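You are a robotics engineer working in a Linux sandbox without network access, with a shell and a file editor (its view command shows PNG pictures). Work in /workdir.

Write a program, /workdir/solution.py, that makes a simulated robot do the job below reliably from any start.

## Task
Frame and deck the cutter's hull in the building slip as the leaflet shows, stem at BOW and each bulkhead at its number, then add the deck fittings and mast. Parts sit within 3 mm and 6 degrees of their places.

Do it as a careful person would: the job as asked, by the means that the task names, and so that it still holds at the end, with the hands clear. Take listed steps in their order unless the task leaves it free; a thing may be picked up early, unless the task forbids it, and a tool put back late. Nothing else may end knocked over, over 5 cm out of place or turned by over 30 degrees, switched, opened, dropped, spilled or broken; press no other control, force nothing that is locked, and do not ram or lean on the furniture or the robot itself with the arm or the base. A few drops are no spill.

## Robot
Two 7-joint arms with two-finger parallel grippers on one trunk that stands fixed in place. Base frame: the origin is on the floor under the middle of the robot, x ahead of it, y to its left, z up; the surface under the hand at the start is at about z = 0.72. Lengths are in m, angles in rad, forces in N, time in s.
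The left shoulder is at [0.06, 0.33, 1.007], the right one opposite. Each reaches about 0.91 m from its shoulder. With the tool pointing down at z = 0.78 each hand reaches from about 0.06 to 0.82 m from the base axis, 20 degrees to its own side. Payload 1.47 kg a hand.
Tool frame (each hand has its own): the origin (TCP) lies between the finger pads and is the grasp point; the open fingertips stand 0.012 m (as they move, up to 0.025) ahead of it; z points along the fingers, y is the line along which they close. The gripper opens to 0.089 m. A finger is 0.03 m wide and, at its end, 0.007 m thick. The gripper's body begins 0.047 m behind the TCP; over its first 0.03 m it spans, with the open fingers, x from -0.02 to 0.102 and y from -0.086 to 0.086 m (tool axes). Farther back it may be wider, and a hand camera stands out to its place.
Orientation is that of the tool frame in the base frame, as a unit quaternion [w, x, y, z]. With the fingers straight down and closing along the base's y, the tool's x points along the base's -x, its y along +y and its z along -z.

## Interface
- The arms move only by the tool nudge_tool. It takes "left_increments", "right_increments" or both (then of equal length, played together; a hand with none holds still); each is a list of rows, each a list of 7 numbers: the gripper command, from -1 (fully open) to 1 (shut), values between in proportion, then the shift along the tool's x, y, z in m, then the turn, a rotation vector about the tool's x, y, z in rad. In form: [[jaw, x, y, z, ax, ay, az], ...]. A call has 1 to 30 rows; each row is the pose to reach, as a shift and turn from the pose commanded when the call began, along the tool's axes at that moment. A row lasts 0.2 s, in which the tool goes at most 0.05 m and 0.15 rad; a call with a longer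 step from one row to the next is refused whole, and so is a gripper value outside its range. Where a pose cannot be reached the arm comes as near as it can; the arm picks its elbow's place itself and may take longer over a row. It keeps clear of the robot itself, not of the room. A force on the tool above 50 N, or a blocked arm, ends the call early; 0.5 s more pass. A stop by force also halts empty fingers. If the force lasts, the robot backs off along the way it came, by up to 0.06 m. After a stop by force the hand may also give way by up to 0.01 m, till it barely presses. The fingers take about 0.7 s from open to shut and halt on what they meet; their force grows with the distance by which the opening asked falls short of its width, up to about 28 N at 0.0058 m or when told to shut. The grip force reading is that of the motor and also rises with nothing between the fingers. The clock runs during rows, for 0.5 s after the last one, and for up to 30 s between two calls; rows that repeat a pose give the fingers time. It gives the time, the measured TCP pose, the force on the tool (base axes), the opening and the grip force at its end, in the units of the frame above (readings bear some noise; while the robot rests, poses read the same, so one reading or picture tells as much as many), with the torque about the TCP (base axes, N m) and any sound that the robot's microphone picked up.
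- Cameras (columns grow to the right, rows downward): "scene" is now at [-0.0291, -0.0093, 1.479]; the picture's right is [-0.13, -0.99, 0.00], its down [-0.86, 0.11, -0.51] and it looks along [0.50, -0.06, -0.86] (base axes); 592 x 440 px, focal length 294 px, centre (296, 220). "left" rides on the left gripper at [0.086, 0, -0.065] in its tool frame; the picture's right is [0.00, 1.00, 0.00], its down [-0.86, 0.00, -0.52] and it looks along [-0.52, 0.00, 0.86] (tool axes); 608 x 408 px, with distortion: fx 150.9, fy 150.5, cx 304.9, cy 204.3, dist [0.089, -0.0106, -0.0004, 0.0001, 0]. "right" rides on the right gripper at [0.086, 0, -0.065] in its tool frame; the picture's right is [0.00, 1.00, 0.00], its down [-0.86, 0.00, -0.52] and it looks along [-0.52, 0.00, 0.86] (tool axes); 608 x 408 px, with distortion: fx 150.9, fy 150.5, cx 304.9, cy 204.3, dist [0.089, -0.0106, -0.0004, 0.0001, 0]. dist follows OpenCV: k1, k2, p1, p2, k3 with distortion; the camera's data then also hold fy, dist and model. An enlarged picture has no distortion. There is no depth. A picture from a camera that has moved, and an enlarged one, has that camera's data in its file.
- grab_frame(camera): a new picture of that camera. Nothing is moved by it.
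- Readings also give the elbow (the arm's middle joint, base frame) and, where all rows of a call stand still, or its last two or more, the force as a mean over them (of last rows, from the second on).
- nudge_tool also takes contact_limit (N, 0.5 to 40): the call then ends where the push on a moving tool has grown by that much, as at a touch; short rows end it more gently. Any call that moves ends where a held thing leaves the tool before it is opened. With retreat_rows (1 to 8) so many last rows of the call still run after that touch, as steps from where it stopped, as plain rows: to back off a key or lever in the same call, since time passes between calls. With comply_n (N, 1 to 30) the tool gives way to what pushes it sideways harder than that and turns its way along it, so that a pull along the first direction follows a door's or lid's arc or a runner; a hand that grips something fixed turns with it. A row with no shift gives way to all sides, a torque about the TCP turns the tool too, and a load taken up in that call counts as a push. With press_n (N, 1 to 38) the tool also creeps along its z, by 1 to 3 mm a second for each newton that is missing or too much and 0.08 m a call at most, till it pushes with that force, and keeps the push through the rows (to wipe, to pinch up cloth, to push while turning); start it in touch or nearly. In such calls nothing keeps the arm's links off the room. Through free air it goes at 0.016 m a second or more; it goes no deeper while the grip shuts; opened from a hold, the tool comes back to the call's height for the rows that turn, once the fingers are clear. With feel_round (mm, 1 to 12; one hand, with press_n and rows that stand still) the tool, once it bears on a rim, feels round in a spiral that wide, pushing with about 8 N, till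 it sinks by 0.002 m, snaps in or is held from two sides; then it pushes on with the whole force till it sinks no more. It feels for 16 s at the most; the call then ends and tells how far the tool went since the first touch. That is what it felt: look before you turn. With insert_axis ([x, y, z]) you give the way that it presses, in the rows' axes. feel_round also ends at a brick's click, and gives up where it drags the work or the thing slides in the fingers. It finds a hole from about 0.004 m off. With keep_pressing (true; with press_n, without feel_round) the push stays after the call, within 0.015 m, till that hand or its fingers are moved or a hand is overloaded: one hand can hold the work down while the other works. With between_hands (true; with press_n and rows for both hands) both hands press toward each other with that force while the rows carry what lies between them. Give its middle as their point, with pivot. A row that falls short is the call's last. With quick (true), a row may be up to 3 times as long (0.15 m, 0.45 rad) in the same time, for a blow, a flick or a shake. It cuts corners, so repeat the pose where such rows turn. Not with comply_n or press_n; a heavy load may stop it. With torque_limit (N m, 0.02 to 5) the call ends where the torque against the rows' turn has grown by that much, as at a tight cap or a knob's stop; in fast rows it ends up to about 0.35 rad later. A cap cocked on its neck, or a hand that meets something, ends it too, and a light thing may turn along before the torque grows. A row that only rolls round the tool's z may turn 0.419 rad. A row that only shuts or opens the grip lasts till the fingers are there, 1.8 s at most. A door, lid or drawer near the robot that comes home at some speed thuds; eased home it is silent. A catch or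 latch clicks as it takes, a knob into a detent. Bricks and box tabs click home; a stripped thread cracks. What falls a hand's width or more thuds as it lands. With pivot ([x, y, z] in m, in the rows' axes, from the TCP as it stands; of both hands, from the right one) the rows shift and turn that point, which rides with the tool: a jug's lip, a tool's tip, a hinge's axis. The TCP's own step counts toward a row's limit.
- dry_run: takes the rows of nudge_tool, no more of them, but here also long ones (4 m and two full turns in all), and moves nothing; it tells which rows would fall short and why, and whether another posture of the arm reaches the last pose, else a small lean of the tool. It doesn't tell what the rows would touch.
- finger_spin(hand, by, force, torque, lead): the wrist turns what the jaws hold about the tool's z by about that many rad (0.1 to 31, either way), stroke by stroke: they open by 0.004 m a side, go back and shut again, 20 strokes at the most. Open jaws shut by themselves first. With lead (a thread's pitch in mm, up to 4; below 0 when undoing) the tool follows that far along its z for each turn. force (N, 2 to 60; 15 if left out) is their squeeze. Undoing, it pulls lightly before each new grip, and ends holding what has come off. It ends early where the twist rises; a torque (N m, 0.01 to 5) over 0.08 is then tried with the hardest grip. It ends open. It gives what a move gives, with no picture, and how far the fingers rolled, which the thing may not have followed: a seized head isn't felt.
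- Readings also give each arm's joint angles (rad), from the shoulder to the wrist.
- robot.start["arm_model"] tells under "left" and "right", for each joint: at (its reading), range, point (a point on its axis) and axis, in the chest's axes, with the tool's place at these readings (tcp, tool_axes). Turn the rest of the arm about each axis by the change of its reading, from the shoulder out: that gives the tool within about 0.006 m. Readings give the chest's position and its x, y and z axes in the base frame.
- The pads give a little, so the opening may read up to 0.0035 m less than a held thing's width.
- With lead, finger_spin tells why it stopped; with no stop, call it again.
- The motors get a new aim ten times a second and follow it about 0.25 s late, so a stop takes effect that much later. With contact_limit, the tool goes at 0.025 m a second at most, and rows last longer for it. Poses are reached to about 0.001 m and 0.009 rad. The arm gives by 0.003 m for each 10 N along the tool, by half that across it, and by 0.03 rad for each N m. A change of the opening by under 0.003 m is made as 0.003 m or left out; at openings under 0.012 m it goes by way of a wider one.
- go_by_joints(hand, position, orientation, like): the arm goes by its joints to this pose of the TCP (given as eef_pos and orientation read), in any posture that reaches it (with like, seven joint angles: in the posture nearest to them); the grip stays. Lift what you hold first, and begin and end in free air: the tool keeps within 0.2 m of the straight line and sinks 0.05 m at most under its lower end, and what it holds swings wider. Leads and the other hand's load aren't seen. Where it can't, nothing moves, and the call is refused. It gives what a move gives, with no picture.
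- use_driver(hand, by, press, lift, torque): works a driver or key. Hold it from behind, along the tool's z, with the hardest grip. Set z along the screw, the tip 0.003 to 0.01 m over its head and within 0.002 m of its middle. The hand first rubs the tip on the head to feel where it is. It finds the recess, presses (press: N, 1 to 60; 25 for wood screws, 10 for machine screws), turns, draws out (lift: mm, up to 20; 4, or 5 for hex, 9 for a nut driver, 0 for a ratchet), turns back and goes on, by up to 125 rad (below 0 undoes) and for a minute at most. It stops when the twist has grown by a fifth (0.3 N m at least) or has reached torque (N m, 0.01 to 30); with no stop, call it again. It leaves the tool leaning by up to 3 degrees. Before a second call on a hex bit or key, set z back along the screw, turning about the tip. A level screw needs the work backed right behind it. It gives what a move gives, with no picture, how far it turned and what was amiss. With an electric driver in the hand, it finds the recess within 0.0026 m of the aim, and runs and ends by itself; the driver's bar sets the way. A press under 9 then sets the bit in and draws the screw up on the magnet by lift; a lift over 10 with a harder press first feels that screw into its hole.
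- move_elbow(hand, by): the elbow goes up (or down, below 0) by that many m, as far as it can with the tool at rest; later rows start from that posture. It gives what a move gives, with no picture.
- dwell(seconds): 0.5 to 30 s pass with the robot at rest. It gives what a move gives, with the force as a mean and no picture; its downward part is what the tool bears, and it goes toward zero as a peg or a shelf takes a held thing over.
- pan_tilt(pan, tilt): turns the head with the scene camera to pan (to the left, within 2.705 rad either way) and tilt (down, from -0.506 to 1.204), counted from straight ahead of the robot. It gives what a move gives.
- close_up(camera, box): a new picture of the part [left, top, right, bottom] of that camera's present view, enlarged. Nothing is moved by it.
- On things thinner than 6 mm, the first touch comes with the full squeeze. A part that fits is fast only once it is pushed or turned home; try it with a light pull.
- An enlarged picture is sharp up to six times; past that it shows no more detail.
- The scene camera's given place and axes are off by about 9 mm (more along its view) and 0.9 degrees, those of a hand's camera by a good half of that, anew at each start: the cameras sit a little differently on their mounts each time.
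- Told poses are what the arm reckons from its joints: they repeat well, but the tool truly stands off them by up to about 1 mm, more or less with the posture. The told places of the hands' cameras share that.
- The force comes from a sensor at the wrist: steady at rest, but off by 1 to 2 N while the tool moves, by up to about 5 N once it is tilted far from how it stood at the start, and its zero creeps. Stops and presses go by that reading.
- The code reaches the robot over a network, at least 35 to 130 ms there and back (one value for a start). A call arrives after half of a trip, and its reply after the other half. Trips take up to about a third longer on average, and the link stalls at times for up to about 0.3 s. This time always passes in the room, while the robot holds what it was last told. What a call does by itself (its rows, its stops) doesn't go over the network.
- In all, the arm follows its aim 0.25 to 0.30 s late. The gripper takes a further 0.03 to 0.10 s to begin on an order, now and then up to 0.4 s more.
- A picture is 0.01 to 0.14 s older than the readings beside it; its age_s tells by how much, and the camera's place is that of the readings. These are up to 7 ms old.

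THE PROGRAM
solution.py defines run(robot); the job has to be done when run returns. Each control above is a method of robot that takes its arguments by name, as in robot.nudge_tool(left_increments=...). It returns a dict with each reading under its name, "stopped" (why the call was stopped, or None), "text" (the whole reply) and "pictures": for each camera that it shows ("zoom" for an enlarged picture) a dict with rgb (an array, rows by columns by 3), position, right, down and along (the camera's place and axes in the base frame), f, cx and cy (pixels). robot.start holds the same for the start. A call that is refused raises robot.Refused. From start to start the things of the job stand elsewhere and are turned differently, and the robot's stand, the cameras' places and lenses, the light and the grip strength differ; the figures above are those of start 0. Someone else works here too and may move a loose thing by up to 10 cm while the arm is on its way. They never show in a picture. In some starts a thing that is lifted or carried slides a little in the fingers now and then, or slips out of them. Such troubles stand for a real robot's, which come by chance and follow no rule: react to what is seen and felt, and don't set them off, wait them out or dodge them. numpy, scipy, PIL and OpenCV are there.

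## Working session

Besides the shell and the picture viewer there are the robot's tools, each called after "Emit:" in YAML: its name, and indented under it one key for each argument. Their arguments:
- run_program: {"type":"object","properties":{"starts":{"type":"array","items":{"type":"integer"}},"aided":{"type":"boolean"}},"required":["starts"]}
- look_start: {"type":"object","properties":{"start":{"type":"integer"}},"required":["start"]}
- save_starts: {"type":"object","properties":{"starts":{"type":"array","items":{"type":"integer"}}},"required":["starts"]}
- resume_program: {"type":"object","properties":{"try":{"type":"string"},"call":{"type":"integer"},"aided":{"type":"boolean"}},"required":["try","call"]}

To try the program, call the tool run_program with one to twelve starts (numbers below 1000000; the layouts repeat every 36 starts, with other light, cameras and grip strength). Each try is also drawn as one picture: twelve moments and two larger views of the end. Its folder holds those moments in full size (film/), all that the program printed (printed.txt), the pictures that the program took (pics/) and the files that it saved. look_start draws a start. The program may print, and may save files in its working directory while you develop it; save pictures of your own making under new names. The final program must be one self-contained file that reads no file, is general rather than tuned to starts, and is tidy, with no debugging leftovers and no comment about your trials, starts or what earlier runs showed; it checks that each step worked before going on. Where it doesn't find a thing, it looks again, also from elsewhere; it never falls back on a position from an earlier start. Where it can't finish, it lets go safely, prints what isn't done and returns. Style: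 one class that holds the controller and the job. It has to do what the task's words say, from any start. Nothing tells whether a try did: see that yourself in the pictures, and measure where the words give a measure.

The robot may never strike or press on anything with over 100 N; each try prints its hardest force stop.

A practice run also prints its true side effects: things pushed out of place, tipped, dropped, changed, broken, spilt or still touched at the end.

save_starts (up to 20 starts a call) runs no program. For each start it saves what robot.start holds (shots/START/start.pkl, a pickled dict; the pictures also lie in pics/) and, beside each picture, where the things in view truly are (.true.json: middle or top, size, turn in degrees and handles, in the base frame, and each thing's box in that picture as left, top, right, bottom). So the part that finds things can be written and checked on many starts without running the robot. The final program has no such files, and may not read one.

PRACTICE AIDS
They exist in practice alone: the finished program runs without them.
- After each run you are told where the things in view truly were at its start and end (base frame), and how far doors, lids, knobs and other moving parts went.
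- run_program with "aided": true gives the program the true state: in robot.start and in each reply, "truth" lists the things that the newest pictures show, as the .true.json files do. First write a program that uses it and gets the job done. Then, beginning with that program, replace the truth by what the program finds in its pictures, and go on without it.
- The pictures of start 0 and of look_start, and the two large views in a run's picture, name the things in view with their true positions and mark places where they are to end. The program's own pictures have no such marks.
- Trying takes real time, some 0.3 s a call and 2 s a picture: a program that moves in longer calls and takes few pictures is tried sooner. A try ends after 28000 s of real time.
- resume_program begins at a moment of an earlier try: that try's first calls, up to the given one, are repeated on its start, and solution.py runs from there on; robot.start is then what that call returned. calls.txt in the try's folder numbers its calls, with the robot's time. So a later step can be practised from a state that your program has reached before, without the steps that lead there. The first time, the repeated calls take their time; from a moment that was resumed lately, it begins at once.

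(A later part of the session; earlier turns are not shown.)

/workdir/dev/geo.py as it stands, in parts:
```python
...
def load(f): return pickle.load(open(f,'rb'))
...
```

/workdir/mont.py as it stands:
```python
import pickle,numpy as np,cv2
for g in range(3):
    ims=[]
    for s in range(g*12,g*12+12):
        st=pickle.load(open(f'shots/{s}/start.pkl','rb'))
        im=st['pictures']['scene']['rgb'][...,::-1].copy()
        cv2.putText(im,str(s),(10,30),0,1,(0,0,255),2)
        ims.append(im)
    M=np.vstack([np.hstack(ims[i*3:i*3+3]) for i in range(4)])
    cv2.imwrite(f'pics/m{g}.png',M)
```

```bash
cd /workdir; for f in dev/dbg.py dev/e1.py dev/e2.py dev/lib.py dev/lib2.py dev/ortho.py dev/mont.py mk.sh; do echo "=== $f"; cat $f; done; ls dev runs runs/*
```

```text
=== dev/dbg.py


import pickle, time
np.set_printoptions(suppress=True, linewidth=200, precision=4, legacy='1.25')
def vs(T):
    v = to_vector(T); return '[%.2f %.2f %.2f | %.2f %.2f %.2f]' % (*(v[:3] * 1000), *np.degrees(v[3:]))
def draw(view, items, others=()):
    im = np.ascontiguousarray(view.rgb[..., ::-1]).copy()
    for shape, T in items:
        k = visible_edges(view, shape, T, [o for o in list(others) + list(items) if o[0] is not shape or o[1] is not T], 1500)
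        for u, v in project(view, apply(T, shape.points[k]))[0]: cv2.circle(im, (int(u * 16), int(v * 16)), 10, (0, 255, 0), -1, cv2.LINE_AA, 4)
    return im
def keep(name, view, items=(), **more):
    cv2.imwrite(name + '.png', draw(view, items))
    d = {k: v for k, v in vars(view).items() if k not in ('image', 'fingers')}
    pickle.dump({**d, **more}, open(name + '.pkl', 'wb'))
=== dev/e1.py
def run(robot):
    w=Shipwright(robot)
    w.correction['right']=from_vector(np.array([-.4,-.6,12.6,2.5,0,6.5])/1000)
    w.correction['left']=from_vector(np.array([5,-1.2,-2.7,9,-2.5,-7.5])/1000)
    print(MOUNT, inv(w.tool('right'))@make_view(robot.start['pictures']['right'],np.eye(4)).told)
    w.reset_posture('left',pointing_down([.36,.42,1.0],-1.2)); print(w.state['text'])
    h='right'
    w.reset_posture(h,pointing_down([.42,-.2,1.0],-np.pi/2)); print(w.state[h+'_joint angles'])
    keel,slip=keel_model(),slip_model()
    K=shift(.548,-.092,.729)@turn(z=-np.pi/2); S=shift(.4501,-.0916,.745)@turn(z=-np.pi/2)
    G=pointing_down([.010,0,.070-.028+.0246],np.pi)
    w.opening[h]=.02
    w.move(h,shift(z=.12)@K@G,shift(z=.05)@K@G)
    v=w.picture(h,apply(K,[[-.12,-.02,.07],[.05,.02,.07]])); f=fit([v],keel,K,[.001,.001,.001,.01,.003,.003]); print('keel',vs(inv(K)@f.pose),f.share,f.count); keep('k0',v,[(keel,f.pose)])
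    K=f.pose
    w.move(h,K@G); w.settle(h,K@G); print('at',vs(inv(K@G)@w.tool(h)),w.force(h))
    w.grip(h,0); print(w.state['text'])
    w.move(h,shift(z=.02)@K@G,step=.005,contact_limit=10); print(w.state['stopped'],w.force(h),w.width(h))
    w.move(h,shift(z=.06)@K@G,shift(z=.045)@S@G,shift(z=.022)@S@G); w.state=robot.dwell(seconds=.5); print(w.force(h),w.state[h+'_wrist_torque'])
    v=w.picture(h,apply(S,[[-.13,-.05,.0],[.2,.05,.09]]))
    f=fit([v],keel,v.tool@inv(G),[.001,.0005,.001,.005,.01,.003]); print('inhand',vs(G@inv(v.tool)@f.pose),f.share,f.count)
    f2=fit([v],slip,S,[.001,.001,.001,.003,.003,.003],[(keel,f.pose)]); print('slip',vs(inv(S)@f2.pose),f2.share,f2.count); keep('k1',v,[(keel,f.pose),(slip,f2.pose)])
    G=inv(f.pose)@v.tool; S=f2.pose
    w.move(h,shift(z=.016)@S@G); w.settle(h,shift(z=.016)@S@G)
    for z in(.012,.009,.006,.003,.001,0,-.001,-.002):
        w.move(h,shift(z=z)@S@G,contact_limit=15); print(z,vs(inv(S)@w.tool(h)@inv(G)),w.force(h),w.state[h+'_wrist_torque'],w.state['stopped'],[l for l in w.state['text'].split('\n') if 'sound' in l or 'heard' in l or 'click' in l])
    print(w.state['text'])
    w.grip(h,.02); w.move(h,shift(z=.05)@S@G)
    v=w.picture(h,apply(S,[[-.13,-.05,.0],[.2,.05,.07]]))
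    f=fit([v],keel,S,[.001,.0005,.001,.02,.003,.003]); f2=fit([v],slip,S,[.001,.001,.001,.003,.003,.003],[(keel,f.pose)]); print('seated',vs(inv(f2.pose)@f.pose),f.share,vs(inv(S)@f2.pose)); keep('k2',v,[(keel,f.pose),(slip,f2.pose)])
    w.move(h,pointing_down([.36,-.3,.95],0))
    h='left'; b=bulkhead_model(96); B=shift(.49,.245,.783)
    G=pointing_down([0,-.024,-.022+.0246],np.pi/2)
    G=pointing_down([0,.024,-.022+.0246],-np.pi/2)
    w.opening[h]=.018
    w.move(h,shift(z=.14)@B@G,shift(z=.035)@B@G)
    v=w.picture(h,apply(B,b.corners)); f=fit([v],b,B,[.001,.001,.001,.01,.01,.01]); print('bulk',vs(inv(B)@f.pose),f.share,f.count); keep('b0',v,[(b,f.pose)]); B=f.pose
    w.move(h,B@G); w.settle(h,B@G); print('at',vs(inv(B@G)@w.tool(h)),w.force(h))
    w.grip(h,0); print(w.width(h),w.force(h))
    w.move(h,shift(z=.03)@B@G,step=.005,contact_limit=10); print(w.state['stopped'],w.force(h),w.width(h))
    T=S@shift(SLOTS[7]*MM,0,.07)@turn(z=np.pi)
    w.move(h,shift(z=.12)@B@G,shift(z=.09)@T@G,shift(z=.062)@T@G); print(w.state[h+'_joint angles'])
    v=w.picture(h,apply(T,[[-.05,-.05,.062],[.05,.05,.062],[-.05,0,-.07],[.05,0,-.07]]))
    f=fit([v],b,v.tool@inv(G),[.0005,.001,.001,.02,.005,.005]); print('inhand',vs(G@inv(v.tool)@f.pose),f.share,f.count,np.sqrt(np.diag(np.linalg.inv(f.information)))*1000)
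    f2=fit([v],keel,S,[.001,.001,.001,.01,.003,.003],[(b,f.pose)]); print('keel',vs(inv(S)@f2.pose),f2.share,f2.count,np.sqrt(np.diag(np.linalg.inv(f2.information)))*1000); keep('b1',v,[(b,f.pose),(keel,f2.pose)])
    G=inv(f.pose)@v.tool; T=f2.pose@shift(SLOTS[7]*MM,0,.07)@turn(z=np.pi)
    w.move(h,shift(z=.057)@T@G); w.settle(h,shift(z=.057)@T@G)
    for z in(.052,.047,.035,.027,.022,.015,.008,.003,.001,0,-.001,-.002):
        w.move(h,shift(z=z)@T@G,contact_limit=15); print(z,vs(inv(T)@w.tool(h)@inv(G)),w.force(h),w.state[h+'_wrist_torque'],w.state['stopped'],[l for l in w.state['text'].split('\n') if 'sound' in l or 'heard' in l or 'click' in l])
    w.grip(h,.016); w.move(h,shift(z=.04)@T@G)
    v=w.picture(h,apply(T,[[-.05,-.05,0],[.05,.05,0],[-.05,0,-.07],[.05,0,-.07]]))
    f=fit([v],b,T,[.0005,.001,.001,.02,.01,.01],[(keel,S)]); print('seated',vs(inv(T)@f.pose),f.share); keep('b2',v,[(b,f.pose),(keel,f2.pose)])
=== dev/e2.py
def run(robot):
    w=Shipwright(robot)
    w.correction['right']=from_vector(np.array([-.4,-.6,12.6,2.5,0,6.5])/1000)
    w.correction['left']=from_vector(np.array([5,-1.2,-2.7,9,-2.5,-7.5])/1000)
    w.reset_posture('left',pointing_down([.36,.42,1.0],-1.2))
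    h='right'; P=pointing_down([.43,-.1,.9],0)
    w.reset_posture(h,pointing_down([.42,-.1,1.0],0))
    cmd=[pointing_down([.42,-.1,1.0],0)]
    def go(goal,n=1,hold=0,**o):
        rows=[[-1.,*map(float,to_vector(inv(cmd[0])@goal)*i/n)] for i in range(1,n+1)]; rows+=rows[-1:]*hold
        w.state=robot.nudge_tool(right_increments=rows,**o); cmd[0]=goal
        return vs(inv(goal)@w.tool(h))
    def dw(t=.5):
        w.state=robot.dwell(seconds=t); return vs(inv(cmd[0])@w.tool(h))
    print('first',vs(inv(cmd[0])@w.tool(h)),dw())
    print('big',go(P,3),dw(),dw(),dw(),dw(2))
    for d in [(0,0,-.03),(0,0,-.003),(0,0,-.003),(0,0,-.003),(0,0,-.003),(.0005,0,0),(.0005,0,0),(-.0005,0,0),(-.0005,0,0),(0,.0005,0),(0,.0005,0),(0,-.0005,0),(0,-.0005,0),(0,0,0),(0,0,0),(0,0,.04)]:
        print(d,go(shift(*d)@cmd[0]),dw())
    for d in [(0,0,-.02),(0,0,-.003),(0,0,-.003),(0,0,-.003),(0,0,-.003),(0,0,.03)]:
        print('CL',d,go(shift(*d)@cmd[0],contact_limit=10),dw(),w.state['time'])
    for d in [(0,0,-.02),(0,0,-.005),(0,0,.025)]:
        print('comply',d,go(shift(*d)@cmd[0],n=5,comply_n=1),dw(),w.state['time'])
    S=shift(.4501,-.0916,.745)@turn(z=-np.pi/2); slip=slip_model()
    for h,y,park in(('right',-.12,[.36,-.42,1.]),('left',-.04,[.36,.42,1.])):
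        if h=='left': w.move(h,pointing_down([.42,y,.95],-1.57))
        i=0
        for az,tilt,dx,dy in [(-1.57,0,0,0),(-1.57,.45,0,0),(-1.57,-.3,0,0),(0,0,-.06,0),(0,.45,-.06,0),(1.57,0,0,0),(1.57,.45,0,0),(1.57,-.3,0,0)]:
            T=pointing_down([.45+dx,y+dy,.88],az)@turn(y=tilt)
            if ease(h,T)<0: print('skip',az); continue
            w.move(h,T); w.state=robot.dwell(seconds=.5)
            v=w.picture(h,apply(S,slip.corners)); f=fit([v],slip,S,[.001,.001,.001,.005,.005,.005]); print(h,az,tilt,vs(inv(S)@f.pose),f.share,w.state[h+'_joint angles']); keep(f'{h}{i}',v,[(slip,f.pose)],width=w.width(h)); i+=1
        w.move(h,pointing_down(park,0))
=== dev/lib.py
import sys,glob,pickle,time
for f in ['src/a_geom.py','src/c_vision.py']: exec(open('/workdir/'+f).read())
np.set_printoptions(suppress=True,linewidth=200,precision=4,legacy='1.25')
def load(f): return pickle.load(open(f,'rb'))
def draw(view,items,others=(),scale=1):
    im=np.ascontiguousarray(view.rgb[...,::-1]).copy()
    if scale!=1: im=cv2.resize(im,None,fx=scale,fy=scale,interpolation=cv2.INTER_CUBIC)
    for shape,T in items:
        k=visible_edges(view,shape,T,[o for o in list(others)+list(items) if o[0] is not shape or o[1] is not T],3000)
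        for u,v in (project(view,apply(T,shape.points[k]))[0]+.5)*scale-.5: cv2.circle(im,(int(u*16),int(v*16)),12,(0,255,0),-1,cv2.LINE_AA,4)
    return im
def sheet(L,name,cols=2):
    h=max(l.shape[0] for l in L); w=max(l.shape[1] for l in L)
    L=[cv2.copyMakeBorder(l,0,h-l.shape[0],0,w-l.shape[1],cv2.BORDER_CONSTANT) for l in L]
    while len(L)%cols: L.append(np.zeros_like(L[0]))
    cv2.imwrite(f'/workdir/pics/{name}.png',np.vstack([np.hstack(L[i:i+cols]) for i in range(0,len(L),cols)]))
def dimfit(build,D,free,groups,iters=8,verbose=True,radius=(10,8,6,5,4,4,4,4),pspread=(.002,.002,.002,.01,.01,.01),dsig=3.,others=(),vsig=None):
    """groups: list of [views, T]; fits dims + one pose per group (+ per view shift)"""
    D=dict(D); D0=dict(D); T0=[g[1].copy() for g in groups]; nf=len(free)
    views=[(gi,v) for gi,g in enumerate(groups) for v in g[0]]; c0=[v.camera.copy() for _,v in views]
    n=nf+6*len(groups)+(6*len(views) if vsig is not None else 0)
    for it in range(iters):
        sh=build(D); dP=[]
        for k in free:
            s2=build({**D,k:D[k]+.02}); r=s2.rows[sh.edge]; dP.append(((r[:,:3]+(r[:,3:6]-r[:,:3])*sh.fraction[:,None])*MM-sh.points)/.02)
        dP=np.array(dP).reshape(nf,len(sh.points),3); J=[];PL=[];W=[]
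        for vi,(gi,v) in enumerate(views):
            T=groups[gi][1]; k=visible_edges(v,sh,T,others,1500)
            if len(k)<5: continue
            R=radius[min(it,len(radius)-1)]
            dep=np.median(project(v,apply(T,sh.points[k]))[1])
            st,sl,rad,_,_=edge_profiles(v,sh,T,k,R*dep/v.f); pl,w=edge_peaks(st,rad)
            j=np.zeros((len(k),n)); j[:,:nf]=np.einsum('fnd,nd->nf',dP[:,k],sl[:,:3]); j[:,nf+6*gi:nf+6*gi+6]=sl
            if vsig is not None:
                A=inv(v.camera)@T; s3=sl[:,:3]@A[:3,:3].T; pc=apply(A,sh.points[k]); o=nf+6*len(groups)+6*vi
                j[:,o:o+6]=-np.c_[s3,np.cross(pc,s3)]
            J.append(j);PL.append(pl);W.append(w)
        J,PL,W=map(np.concatenate,(J,PL,W))
        sig=np.r_[np.full(nf,dsig),np.tile(pspread,len(groups)),np.tile(vsig,len(views)) if vsig is not None else []]
        cur=np.r_[[D[k]-D0[k] for k in free],np.concatenate([to_vector(inv(a)@g[1]) for a,g in zip(T0,groups)]),np.concatenate([to_vector(inv(c)@v.camera) for c,(_,v) in zip(c0,views)]) if vsig is not None else []]
        x=np.zeros(n)
        for wd in np.linspace(R/2.2,max(R/5,.7),4):
            miss=PL-(J@x)[:,None]; cl=W*np.exp(-.5*(miss/wd)**2); cl/=cl.sum(1,keepdims=True)+.25
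            tr=.1/(.6*wd)**2; H=tr*(J.T*cl.sum(1))@J+np.diag(1/sig**2)
            x=x+np.linalg.solve(H,tr*J.T@(cl*miss).sum(1)-(cur+x)/sig**2)
        for i,k in enumerate(free): D[k]+=x[i]
        for gi,g in enumerate(groups): g[1]=g[1]@from_vector(x[nf+6*gi:nf+6*gi+6])
        if vsig is not None:
            for vi,(_,v) in enumerate(views): o=nf+6*len(groups)+6*vi; v.camera=v.camera@from_vector(x[o:o+6])
    sd=np.sqrt(np.diag(np.linalg.inv(H)))
    if verbose:
        print(' '.join(f'{k}={D[k]:.2f}({sd[i]:.2f})' for i,k in enumerate(free)))
        print('share',np.mean(np.max(W*(abs(miss)<1),1)).round(2),'rms',np.sqrt((cl*miss**2).sum()/cl.sum()).round(2))
    return D
=== dev/lib2.py
exec(open('/workdir/dev/lib.py').read()); exec(open('/workdir/src/b_kit.py').read())
def vs(T):
    v = to_vector(T); return '[%.2f %.2f %.2f | %.2f %.2f %.2f]' % (*(v[:3] * 1000), *np.degrees(v[3:]))
def LV(f,X=None):
    d=load(f); v=SimpleNamespace(**d); v.image=cv2.GaussianBlur(np.log(v.rgb.astype(np.float32) + 25), (0, 0), 0.7)
    v.fingers=[(fingers_model(d.get('width',OPEN)),v.tool)] if 'tool' in d else []
    if X is not None: v.camera=v.told@X
    return v
=== dev/ortho.py
import sys; sys.path.insert(0,'/workdir/dev')
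from geo import *
import geo; geo.OFF=0.5
def ortho(files,o,eu,ev,ur,vr,ppm=4,tick=10):
    """o origin, eu/ev unit axes; ur, vr ranges in mm (v grows upward)"""
    o,eu,ev=map(lambda a:np.array(a,float),(o,eu,ev))
    nu,nv=int((ur[1]-ur[0])*ppm),int((vr[1]-vr[0])*ppm)
    o0=o+eu*ur[0]/1000+ev*vr[1]/1000
    best=np.full((nv,nu),1e9); out=np.zeros((nv,nu,3),np.uint8)
    u,v=np.meshgrid(np.arange(nu),np.arange(nv)); P=o0+u[...,None]*eu/1000/ppm-v[...,None]*ev/1000/ppm
    for f in files:
        p=load(f) if isinstance(f,str) else f
        uv=proj(p,P,p.get('X')).astype(np.float32)-.5
        im=cv2.remap(p['rgb'],uv[...,0],uv[...,1],cv2.INTER_CUBIC)
        d=np.maximum(abs(uv[...,0]-304)/304,abs(uv[...,1]-205)/205); ok=(d<1)&(d<best); out[ok]=im[ok]; best[ok]=d[ok]
    out=cv2.copyMakeBorder(np.ascontiguousarray(out[...,::-1]),0,16,28,0,cv2.BORDER_CONSTANT)
    for a in range(int(np.ceil(ur[0]/tick))*tick,ur[1],tick):
        x=int(28+(a-ur[0])*ppm); cv2.putText(out,str(a),(x-10,nv+12),0,.33,(0,255,255),1)
        for b in range(int(np.ceil(vr[0]/tick))*tick,vr[1]+1,tick):
            y=int((vr[1]-b)*ppm); cv2.circle(out,(x,y),1,(0,255,0),-1)
    for b in range(int(np.ceil(vr[0]/tick))*tick,vr[1]+1,tick): cv2.putText(out,str(b),(0,int((vr[1]-b)*ppm)+4),0,.33,(0,255,255),1)
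    return out
def stack(L,name):
    w=max(l.shape[1] for l in L); cv2.imwrite('/workdir/pics/'+name+'.png',np.vstack([cv2.copyMakeBorder(l,0,4,0,w-l.shape[1],cv2.BORDER_CONSTANT) for l in L]))
def side(L):
    h=max(l.shape[0] for l in L); return np.hstack([cv2.copyMakeBorder(l,0,h-l.shape[0],0,4,cv2.BORDER_CONSTANT) for l in L])
=== dev/mont.py
import sys,cv2,numpy as np
out,cols,d=sys.argv[1],int(sys.argv[2]),sys.argv[3]
L=[]
for n in sys.argv[4:]:
    rot=n.startswith('r:'); n=n[2:] if rot else n
    im=cv2.imread(f'{d}/{n}.png' if not n.endswith('.png') else f'{d}/{n}')
    if rot: im=im[::-1,::-1].copy()
    c=np.zeros((410,608,3),np.uint8); s=min(410/im.shape[0],608/im.shape[1],1)
    if s<1: im=cv2.resize(im,None,fx=s,fy=s,interpolation=cv2.INTER_AREA)
    c[:im.shape[0],:im.shape[1]]=im[:410,:608]
    cv2.putText(c,n[-24:],(4,16),0,.55,(0,255,255),1); L.append(c)
while len(L)%cols: L.append(np.zeros_like(L[0]))
cv2.imwrite(f'/workdir/pics/{out}.png',np.vstack([np.hstack(L[i:i+cols]) for i in range(0,len(L),cols)]))
=== mk.sh
#!/bin/bash
cd /workdir; cat src/[a-z]_*.py "$@" > solution.py; python3 -c "import ast;ast.parse(open('solution.py').read())"
dev:
base.py
dbg.py
e1.py
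e2.py
geo.py
gridcal.py
lib.py
lib2.py
mont.py
ortho.py
pnp.py
shapes0.py
t1.py
t2.py
t3.py

runs:
002_start1
004_start0
005_start0
006_start0
007_start0
008_start0

runs/002_start1:
pics

runs/004_start0:
calls.txt
film
film.png
h0.pkl
h0.png
h0z.pkl
h0z.png
leaf.pkl
leaf.png
leaf0.pkl
leaf0.png
leaf1.pkl
leaf1.png
leaf2.pkl
leaf2.png
leaf3.pkl
leaf3.png
part0.pkl
part0.png
part1.pkl
part1.png
part2.pkl
part2.png
part3.pkl
part3.png
part4.pkl
part4.png
part5.pkl
part5.png
part6.pkl
part6.png
pics
printed.txt
scene.pkl
scene.png
solution.py

runs/005_start0:
aft0.pkl
aft0.png
aft1.pkl
aft1.png
bulk0.pkl
bulk0.png
bulk1.pkl
bulk1.png
bulk2.pkl
bulk2.png
bulk3.pkl
bulk3.png
bulk4.pkl
bulk4.png
calls.txt
film
film.png
fore0.pkl
fore0.png
fore1.pkl
fore1.png
keel0.pkl
keel0.png
keel1.pkl
keel1.png
keel2.pkl
keel2.png
keel3.pkl
keel3.png
keeltop0.pkl
keeltop0.png
keeltop1.pkl
keeltop1.png
keeltop2.pkl
keeltop2.png
keeltop3.pkl
keeltop3.png
mast0.pkl
mast0.png
mast1.pkl
mast1.png
pics
printed.txt
sky0.pkl
sky0.png
sky1.pkl
sky1.png
slip0.pkl
slip0.png
slip1.pkl
slip1.png
slip2.pkl
slip2.png
slipend0.pkl
slipend0.png
slipend1.pkl
slipend1.png
slipend2.pkl
slipend2.png
solution.py
str0.pkl
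str0.png
str1.pkl
str1.png
tran0.pkl
tran0.png
tran1.pkl
tran1.png
truth.json

runs/006_start0:
00_a.pkl
00_a.png
01_a.pkl
01_a.png
02_a.pkl
02_a.png
03_a_s.pkl
03_a_s.png
04_a_s.pkl
04_a_s.png
05_a_w.pkl
05_a_w.png
06_a_f.pkl
06_a_f.png
07_rep.pkl
07_rep.png
08_rep.pkl
08_rep.png
09_rep.pkl
09_rep.png
10_rep.pkl
10_rep.png
11_rep.pkl
11_rep.png
12_y.pkl
12_y.png
13_y.pkl
13_y.png
14_y.pkl
14_y.png
15_yaw45.pkl
15_yaw45.png
16_yaw90.pkl
16_yaw90.png
17_yaw135.pkl
17_yaw135.png
18_yaw180.pkl
18_yaw180.png
19_yaw225.pkl
19_yaw225.png
20_yaw270.pkl
20_yaw270.png
21_tilt270.pkl
21_tilt270.png
22_tilt270.pkl
22_tilt270.png
23_tilt180.pkl
23_tilt180.png
24_tilt180.pkl
24_tilt180.png
25_tilt90.pkl
25_tilt90.png
26_tilt90.pkl
26_tilt90.png
27_pos.pkl
27_pos.png
28_pos.pkl
28_pos.png
29_pos.pkl
29_pos.png
30_pos.pkl
30_pos.png
31_pos.pkl
31_pos.png
32_pos.pkl
32_pos.png
calls.txt
film
film.png
pics
printed.txt
raw.pkl
raw.png
solution.py

runs/007_start0:
b0.pkl
b0.png
b1.pkl
b1.png
b2.pkl
b2.png
calls.txt
film
film.png
k0.pkl
k0.png
k1.pkl
k1.png
k2.pkl
k2.png
pics
printed.txt
solution.py

runs/008_start0:
calls.txt
film
film.png
left0.pkl
left0.png
left1.pkl
left1.png
left2.pkl
left2.png
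left3.pkl
left3.png
left4.pkl
left4.png
left5.pkl
left5.png
left6.pkl
left6.png
left7.pkl
left7.png
pics
printed.txt
right0.pkl
right0.png
right1.pkl
right1.png
right2.pkl
right2.png
right3.pkl
right3.png
right4.pkl
right4.png
right5.pkl
right5.png
right6.pkl
right6.png
right7.pkl
right7.png
solution.py
```

View /workdir/start0/pics/000_scene.png

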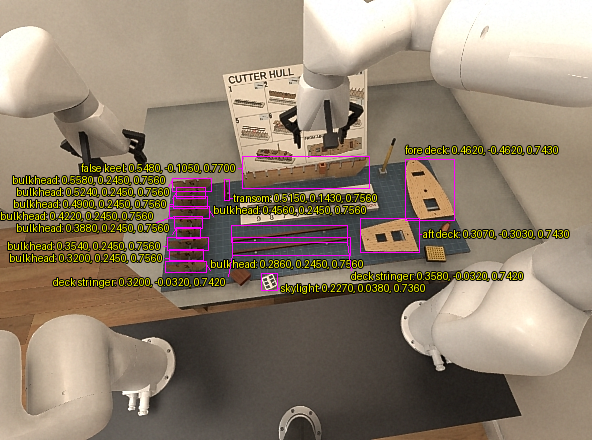

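```bash
cd /workdir; ls pics; ls shots/0 shots/0/pics; cat shots/0/pics/*scene*.true.json | python3 -c "
import json,sys
d=json.load(sys.stdin)
print(type(d)); 
for t in (d if isinstance(d,list) else d.get('things',d)): print(t)
"; cat dev/shapes0.py dev/t2.py dev/geo.py; python3 dev/mont.py leaf 2 runs/004_start0 leaf0 leaf1 leaf2 leaf3
```

```text
a.png
b.png
m0.png
m1.png
m2.png
shots/0:
pics
start.pkl

shots/0/pics:
000_left.json
000_left.png
000_left.true.json
000_right.json
000_right.png
000_right.true.json
000_scene.json
000_scene.png
000_scene.true.json
<class 'dict'>
{'name': 'false keel', 'centre': [0.548, -0.105, 0.77], 'size': [0.386, 0.018, 0.082], 'yaw': -90.0, 'tilt': 0, 'foot_top_z': [0.729, 0.811], 'box': [242, 156, 369, 188]}
{'name': 'bulkhead', 'centre': [0.388, 0.245, 0.756], 'size': [0.005, 0.062, 0.054], 'yaw': 0.0, 'tilt': 0, 'foot_top_z': [0.729, 0.783], 'box': [176, 227, 200, 238]}
{'name': 'bulkhead', 'centre': [0.524, 0.245, 0.756], 'size': [0.005, 0.084, 0.054], 'yaw': 0.0, 'tilt': 0, 'foot_top_z': [0.729, 0.783], 'box': [176, 187, 205, 198]}
{'name': 'bulkhead', 'centre': [0.286, 0.245, 0.756], 'size': [0.005, 0.1, 0.054], 'yaw': 0.0, 'tilt': 0, 'foot_top_z': [0.729, 0.783], 'box': [165, 261, 206, 272]}
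{'name': 'bulkhead', 'centre': [0.456, 0.245, 0.756], 'size': [0.005, 0.11, 0.054], 'yaw': 0.0, 'tilt': 0, 'foot_top_z': [0.729, 0.783], 'box': [169, 206, 209, 218]}
{'name': 'bulkhead', 'centre': [0.558, 0.245, 0.756], 'size': [0.005, 0.114, 0.054], 'yaw': 0.0, 'tilt': 0, 'foot_top_z': [0.729, 0.783], 'box': [172, 178, 211, 191]}
{'name': 'bulkhead', 'centre': [0.354, 0.245, 0.756], 'size': [0.005, 0.106, 0.054], 'yaw': 0.0, 'tilt': 0, 'foot_top_z': [0.729, 0.783], 'box': [167, 237, 208, 250]}
{'name': 'bulkhead', 'centre': [0.49, 0.245, 0.756], 'size': [0.005, 0.096, 0.054], 'yaw': 0.0, 'tilt': 0, 'foot_top_z': [0.729, 0.783], 'box': [173, 196, 207, 208]}
{'name': 'bulkhead', 'centre': [0.32, 0.245, 0.756], 'size': [0.005, 0.088, 0.054], 'yaw': 0.0, 'tilt': 0, 'foot_top_z': [0.729, 0.783], 'box': [169, 249, 203, 260]}
{'name': 'bulkhead', 'centre': [0.422, 0.245, 0.756], 'size': [0.005, 0.076, 0.054], 'yaw': 0.0, 'tilt': 0, 'foot_top_z': [0.729, 0.783], 'box': [174, 216, 202, 228]}
{'name': 'transom', 'centre': [0.515, 0.143, 0.756], 'size': [0.005, 0.066, 0.054], 'yaw': -90.0, 'tilt': 0, 'foot_top_z': [0.729, 0.783], 'box': [224, 179, 229, 200]}
{'name': 'deck stringer', 'centre': [0.358, -0.032, 0.742], 'size': [0.33, 0.006, 0.01], 'yaw': -90.0, 'tilt': 0, 'foot_top_z': [0.737, 0.747], 'box': [231, 225, 347, 242]}
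{'name': 'deck stringer', 'centre': [0.32, -0.032, 0.742], 'size': [0.33, 0.006, 0.01], 'yaw': -90.0, 'tilt': 0, 'foot_top_z': [0.737, 0.747], 'box': [232, 237, 350, 255]}
{'name': 'aft deck', 'centre': [0.307, -0.303, 0.743], 'size': [0.143, 0.106, 0.005], 'yaw': -90.0, 'tilt': 0, 'foot_top_z': [0.741, 0.746], 'box': [360, 218, 419, 252]}
{'name': 'fore deck', 'centre': [0.462, -0.462, 0.743], 'size': [0.224, 0.114, 0.005], 'yaw': 0.0, 'tilt': 0, 'foot_top_z': [0.741, 0.746], 'box': [405, 159, 454, 220]}
{'name': 'skylight', 'centre': [0.227, 0.038, 0.736], 'size': [0.034, 0.032, 0.022], 'yaw': 18.0, 'tilt': 29, 'foot_top_z': [0.718, 0.754], 'box': [261, 273, 277, 290]}
D=dict(slotw=2.7,ch=1.2,slotz=44,top=70,stern=-180,foot=180,footz=11,b1x=190.5,b1z=23,b2x=202,b2z=48,headx=206,headz=82,head0=197,ts=-170,s9=-144,pitch=38,
  mx=65,mhx=9,mhy=9,mz0=36,mz1=70,mi=5.3,pinr=2,pinz=76,
  bx0=-197,bx1=213,by0=-45,by1=45,bz=16,fl=18,flx=175,flz=2,ri=2.75,ro=7,rt=4.25,rz=13.5,rc=10.5,st0=180.5,st1=183,st2=190.5,sty=7,stz=10,stc=6.5,sr=2.9,sy=13,szz=3.5,sx0=-163,sx1=-49,sx2=65,sx3=141)
def keel(D):
    d=SimpleNamespace(**D)
    out=[(d.stern,d.top),(d.stern,0),(d.foot,0),(d.foot,d.footz),(d.b1x,d.b1z),(d.b2x,d.b2z),(d.headx,d.headz),(d.head0,d.headz),(d.head0,d.top)]
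    for x in [d.s9+d.pitch*i for i in range(8,-1,-1)]+[d.ts]:
        w,c=d.slotw,d.ch
        out+=[(x+w+c,d.top),(x+w,d.top-c),(x+w,d.slotz),(x-w,d.slotz),(x-w,d.top-c),(x-w-c,d.top)]
    S=[prism('y',out,-2.5,2.5,'ply','edge'),box(d.mx-d.mhx,d.mx+d.mhx,-d.mhy,d.mhy,d.mz0,d.mz1,'edge',holes=[rectangle(d.mx-d.mi,d.mx+d.mi,-d.mi,d.mi)])]
    S+=[prism('z',circle(x,0,d.pinr),d.top,d.pinz,'brass',edges=False) for x in(-158,-43,-19,180)]
    return model(S)
def slip(D):
    d=SimpleNamespace(**D)
    S=[box(d.bx0,d.bx1,d.by0,d.by1,-d.bz,0,'white')]; M=[]
    for s in(1,-1):
        S.append(prism('x',[(s*y,z) for y,z in[(d.ri,0),(d.fl,0),(d.fl,d.flz),(d.ro,d.flz),(d.ro,d.rz),(d.rt,d.rz),(d.ri,d.rc)]],-d.flx,d.flx,'metal'))
        S.append(prism('y',[(s*x,z) for x,z in[(d.st0,0),(d.st2,0),(d.st2,d.stz),(d.st1,d.stz),(d.st0,d.stc)]],-d.sty,d.sty,'black'))
        for x in(d.sx0,d.sx1,d.sx2,d.sx3): S.append(prism('z',circle(x,s*d.sy,d.sr,12),d.flz,d.szz,'black'))
    return model(S)
exec(open('/workdir/dev/lib.py').read()); exec(open('/workdir/dev/shapes0.py').read())
def V(n): p=load(f'runs/005_start0/{n}.pkl'); return make_view(p,p['X'])
vs=[V(n) for n in 'keel0 keel1 keel2 keel3 keeltop0 keeltop1 keeltop2 keeltop3'.split()]
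K=shift(.548,-.092,.729)@turn(z=-np.pi/2)
g=[[vs,K]]
rack=model([box(-118,82,-7,7,0,10,'grey')])
D=dimfit(keel,D,'slotw ch slotz top foot footz b1x b1z b2x b2z headx headz head0 ts s9 pitch mx mhx mhy mz0 mz1 mi'.split(),g,vsig=[.0005]*3+[.003]*3,others=[(rack,K)])
print(to_vector(inv(K)@g[0][1]))
L=[]
vs=[V(n) for n in 'slip0 slip1 slip2 slipend0 slipend1 slipend2'.split()]
X=from_vector(np.array([-.5,-.6,12.6,3,0,6.5])/1000)
w=[make_view(load(f),X) for f in sorted(glob.glob('runs/006_start0/[0-9]*.pkl')) if f.split('/')[-1][:2] in '05 13 14 16 17 18 19 20 22 24 26 27 28 29 30'.split()]
S=shift(.4505,-.0925,.745)@turn(z=-np.pi/2); g=[[vs+w,S]]
D=dimfit(slip,D,'bx0 bx1 by0 by1 bz fl flx flz ri ro rt rz rc st0 st1 st2 sty stz stc sr sy szz sx0 sx1 sx2 sx3'.split(),g,vsig=[.0005]*3+[.003]*3,radius=(8,8,6,6,6,5,4,4,4,4),iters=10)
print(to_vector(inv(S)@g[0][1]))
L+=[draw(v,[(slip(D),g[0][1])]) for v in (vs[0],vs[3],vs[4],vs[2])]
sheet(L,'a')
import numpy as np, pickle, cv2
def load(f): return pickle.load(open(f,'rb'))
def ray(p,u,v):
    d=p['along']+p['right']*(u-p['cx'])/p['f']+p['down']*(v-p['cy'])/p.get('fy',p['f']); return d/np.linalg.norm(d)
def onplane(p,u,v,val,ax=2):
    d=ray(p,u,v); return p['position']+d*(val-p['position'][ax])/d[ax]
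from scipy.spatial.transform import Rotation as Rot
def camT(p,X=None):
    R=np.array([p['right'],p['down'],p['along']]).T; U,_,V=np.linalg.svd(R); T=np.eye(4); T[:3,:3]=U@V; T[:3,3]=p['position']
    return T if X is None else T@X
def se3(v):
    T=np.eye(4); T[:3,:3]=Rot.from_rotvec(v[3:6]).as_matrix(); T[:3,3]=v[:3]; return T
def proj(p,P,X=None):
    T=camT(p,X); Q=(np.asarray(P)-T[:3,3])@T[:3,:3]
    return np.stack([p['f']*Q[...,0]/Q[...,2]+p['cx'],p['f']*Q[...,1]/Q[...,2]+p['cy']],-1)
def rect(p,o,eu,ev,nu,nv,X=None):
    u,v=np.meshgrid(np.arange(nu),np.arange(nv))
    P=np.array(o)+u[...,None]*np.array(eu)+v[...,None]*np.array(ev)
    uv=proj(p,P,X).astype(np.float32)-OFF
    return cv2.remap(p['rgb'],uv[...,0],uv[...,1],cv2.INTER_CUBIC)
OFF=0.0
```

View /workdir/pics/leaf.png

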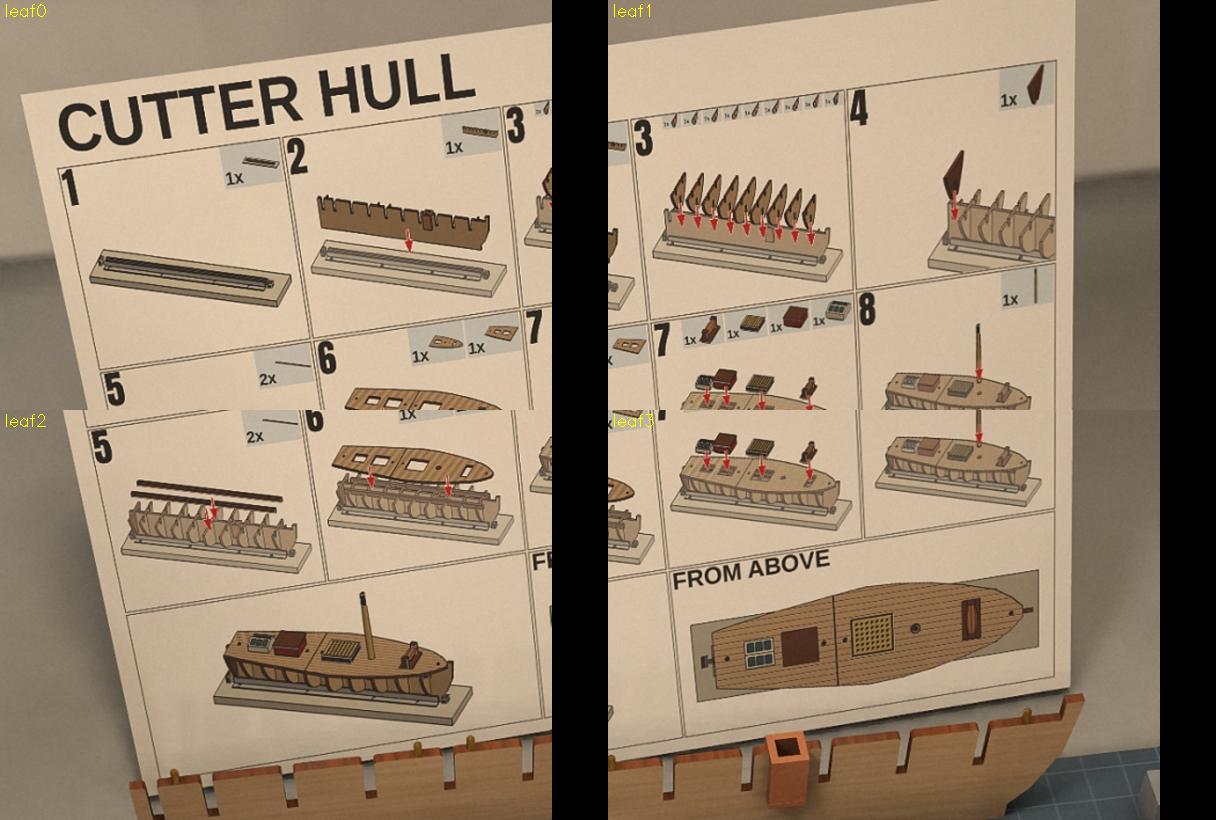

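```bash
cd /workdir; python3 dev/mont.py b 2 runs/005_start0 sky0 sky1 mast0 mast1 tran0 tran1; python3 dev/mont.py a 2 runs/005_start0 aft0 aft1 fore0 fore1 str0 str1
```

```text
(no output)
```

View /workdir/pics/b.png

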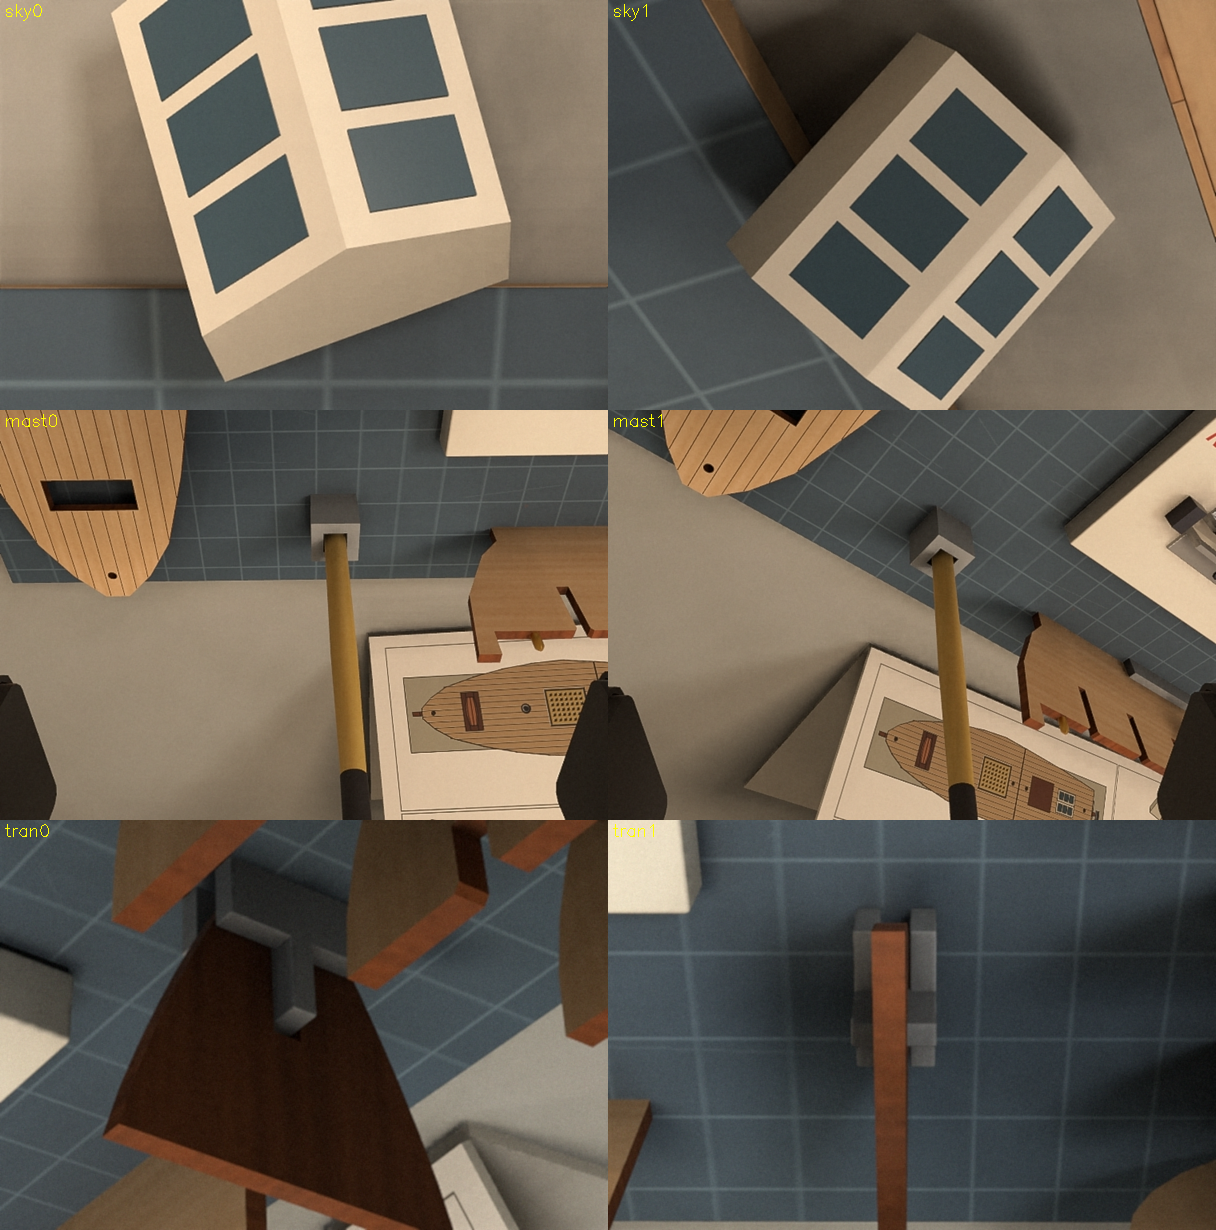

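View /workdir/pics/a.png

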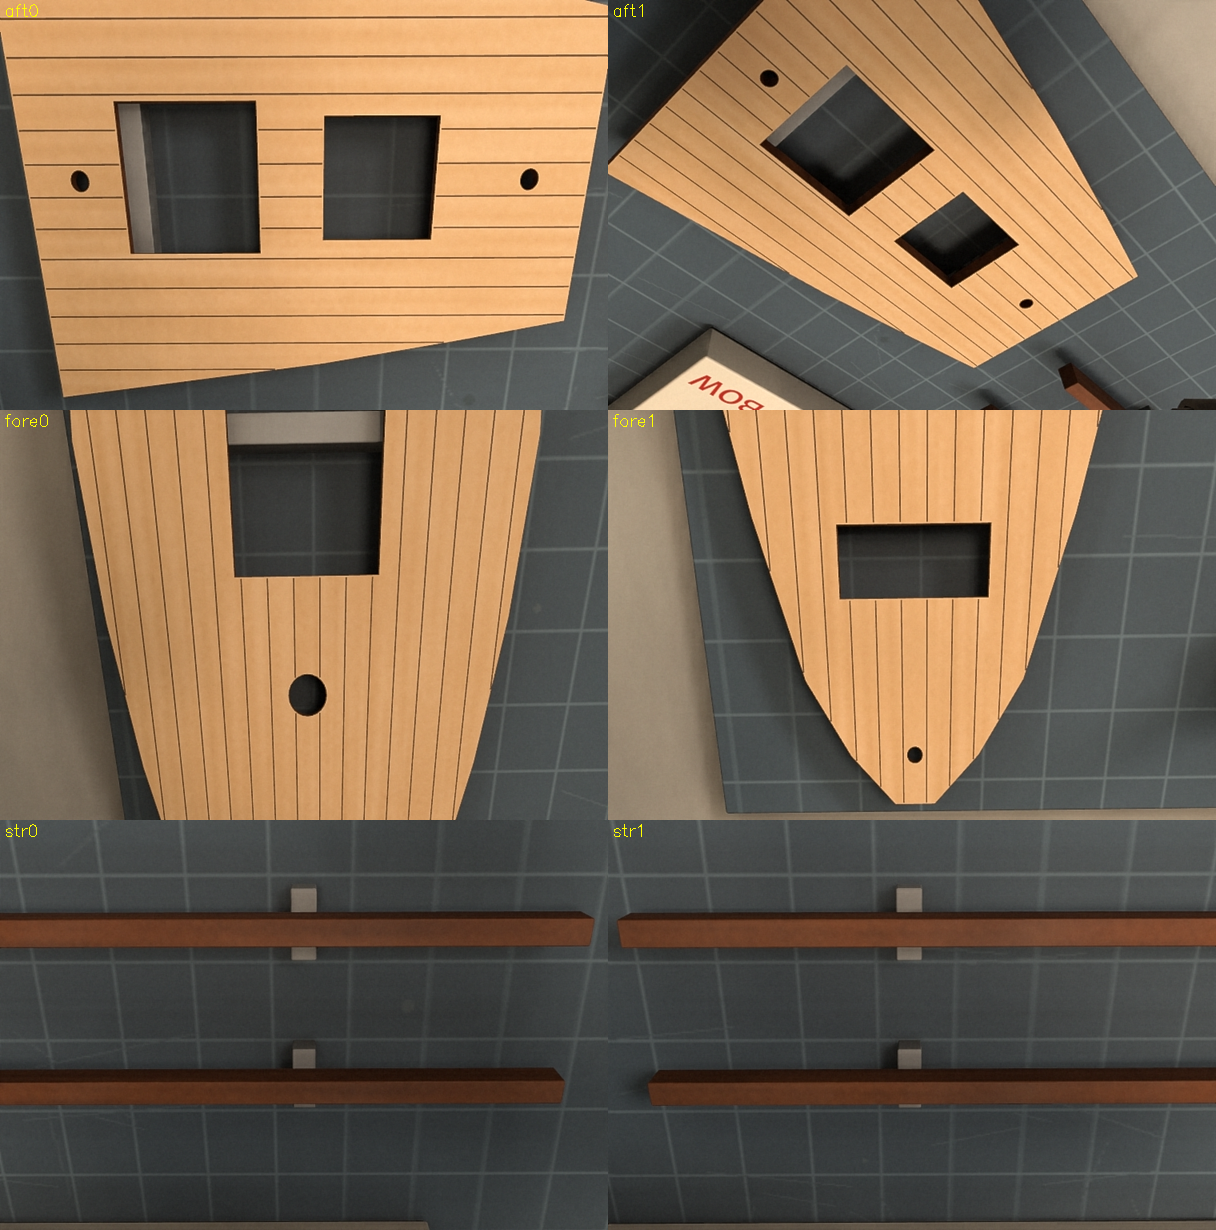

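```bash
cd /workdir; cat > /tmp/m.py <<'E'
import cv2,numpy as np
L=[]
for s in range(0,36,3):
    im=cv2.imread(f'shots/{s}/pics/000_scene.png')[90:330,110:520]
    cv2.putText(im,str(s),(4,16),0,.55,(0,255,255),1); L.append(im)
cv2.imwrite('pics/a.png',np.vstack([np.hstack(L[i:i+3]) for i in range(0,12,3)]))
E
python3 /tmp/m.py; python3 -c "
import json,glob
for s in range(0,36,5):
    d=json.load(open(f'/workdir/shots/{s}/pics/000_scene.json')); print(s,d)
"
```

```text
0 {'position': [-0.0291, -0.0093, 1.479], 'right': [-0.1265, -0.992, 0.0], 'down': [-0.8557, 0.1092, -0.5058], 'along': [0.5017, -0.064, -0.8627], 'f': 294.4, 'cx': 296.0, 'cy': 220.0, 'age_s': 0.032}
5 {'position': [-0.0298, -0.0289, 1.4833], 'right': [-0.3714, -0.9285, 0.0], 'down': [-0.7729, 0.3092, -0.5541], 'along': [0.5144, -0.2058, -0.8325], 'f': 259.2, 'cx': 296.0, 'cy': 220.0, 'age_s': 0.103}
10 {'position': [-0.0254, -0.0349, 1.491], 'right': [-0.4144, -0.9101, 0.0], 'down': [-0.706, 0.3214, -0.6311], 'along': [0.5744, -0.2615, -0.7757], 'f': 233.3, 'cx': 296.0, 'cy': 220.0, 'age_s': 0.09}
15 {'position': [-0.0212, -0.0201, 1.4897], 'right': [-0.2401, -0.9707, 0.0], 'down': [-0.7627, 0.1887, -0.6186], 'along': [0.6005, -0.1486, -0.7857], 'f': 266.6, 'cx': 296.0, 'cy': 220.0, 'age_s': 0.123}
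20 {'position': [-0.0316, -0.0221, 1.4792], 'right': [-0.2995, -0.9541, 0.0], 'down': [-0.8213, 0.2578, -0.509], 'along': [0.4857, -0.1524, -0.8608], 'f': 222.5, 'cx': 296.0, 'cy': 220.0, 'age_s': 0.041}
25 {'position': [-0.0299, -0.0182, 1.4798], 'right': [-0.2442, -0.9697, 0.0], 'down': [-0.8307, 0.2092, -0.5159], 'along': [0.5003, -0.126, -0.8567], 'f': 223.2, 'cx': 296.0, 'cy': 220.0, 'age_s': 0.11}
30 {'position': [-0.029, -0.0298, 1.4845], 'right': [-0.3779, -0.9258, 0.0], 'down': [-0.763, 0.3114, -0.5665], 'along': [0.5245, -0.2141, -0.8241], 'f': 257.4, 'cx': 296.0, 'cy': 220.0, 'age_s': 0.023}
35 {'position': [-0.0293, -0.0105, 1.479], 'right': [-0.1425, -0.9898, 0.0], 'down': [-0.8543, 0.123, -0.5051], 'along': [0.4999, -0.072, -0.8631], 'f': 292.1, 'cx': 296.0, 'cy': 220.0, 'age_s': 0.031}
```

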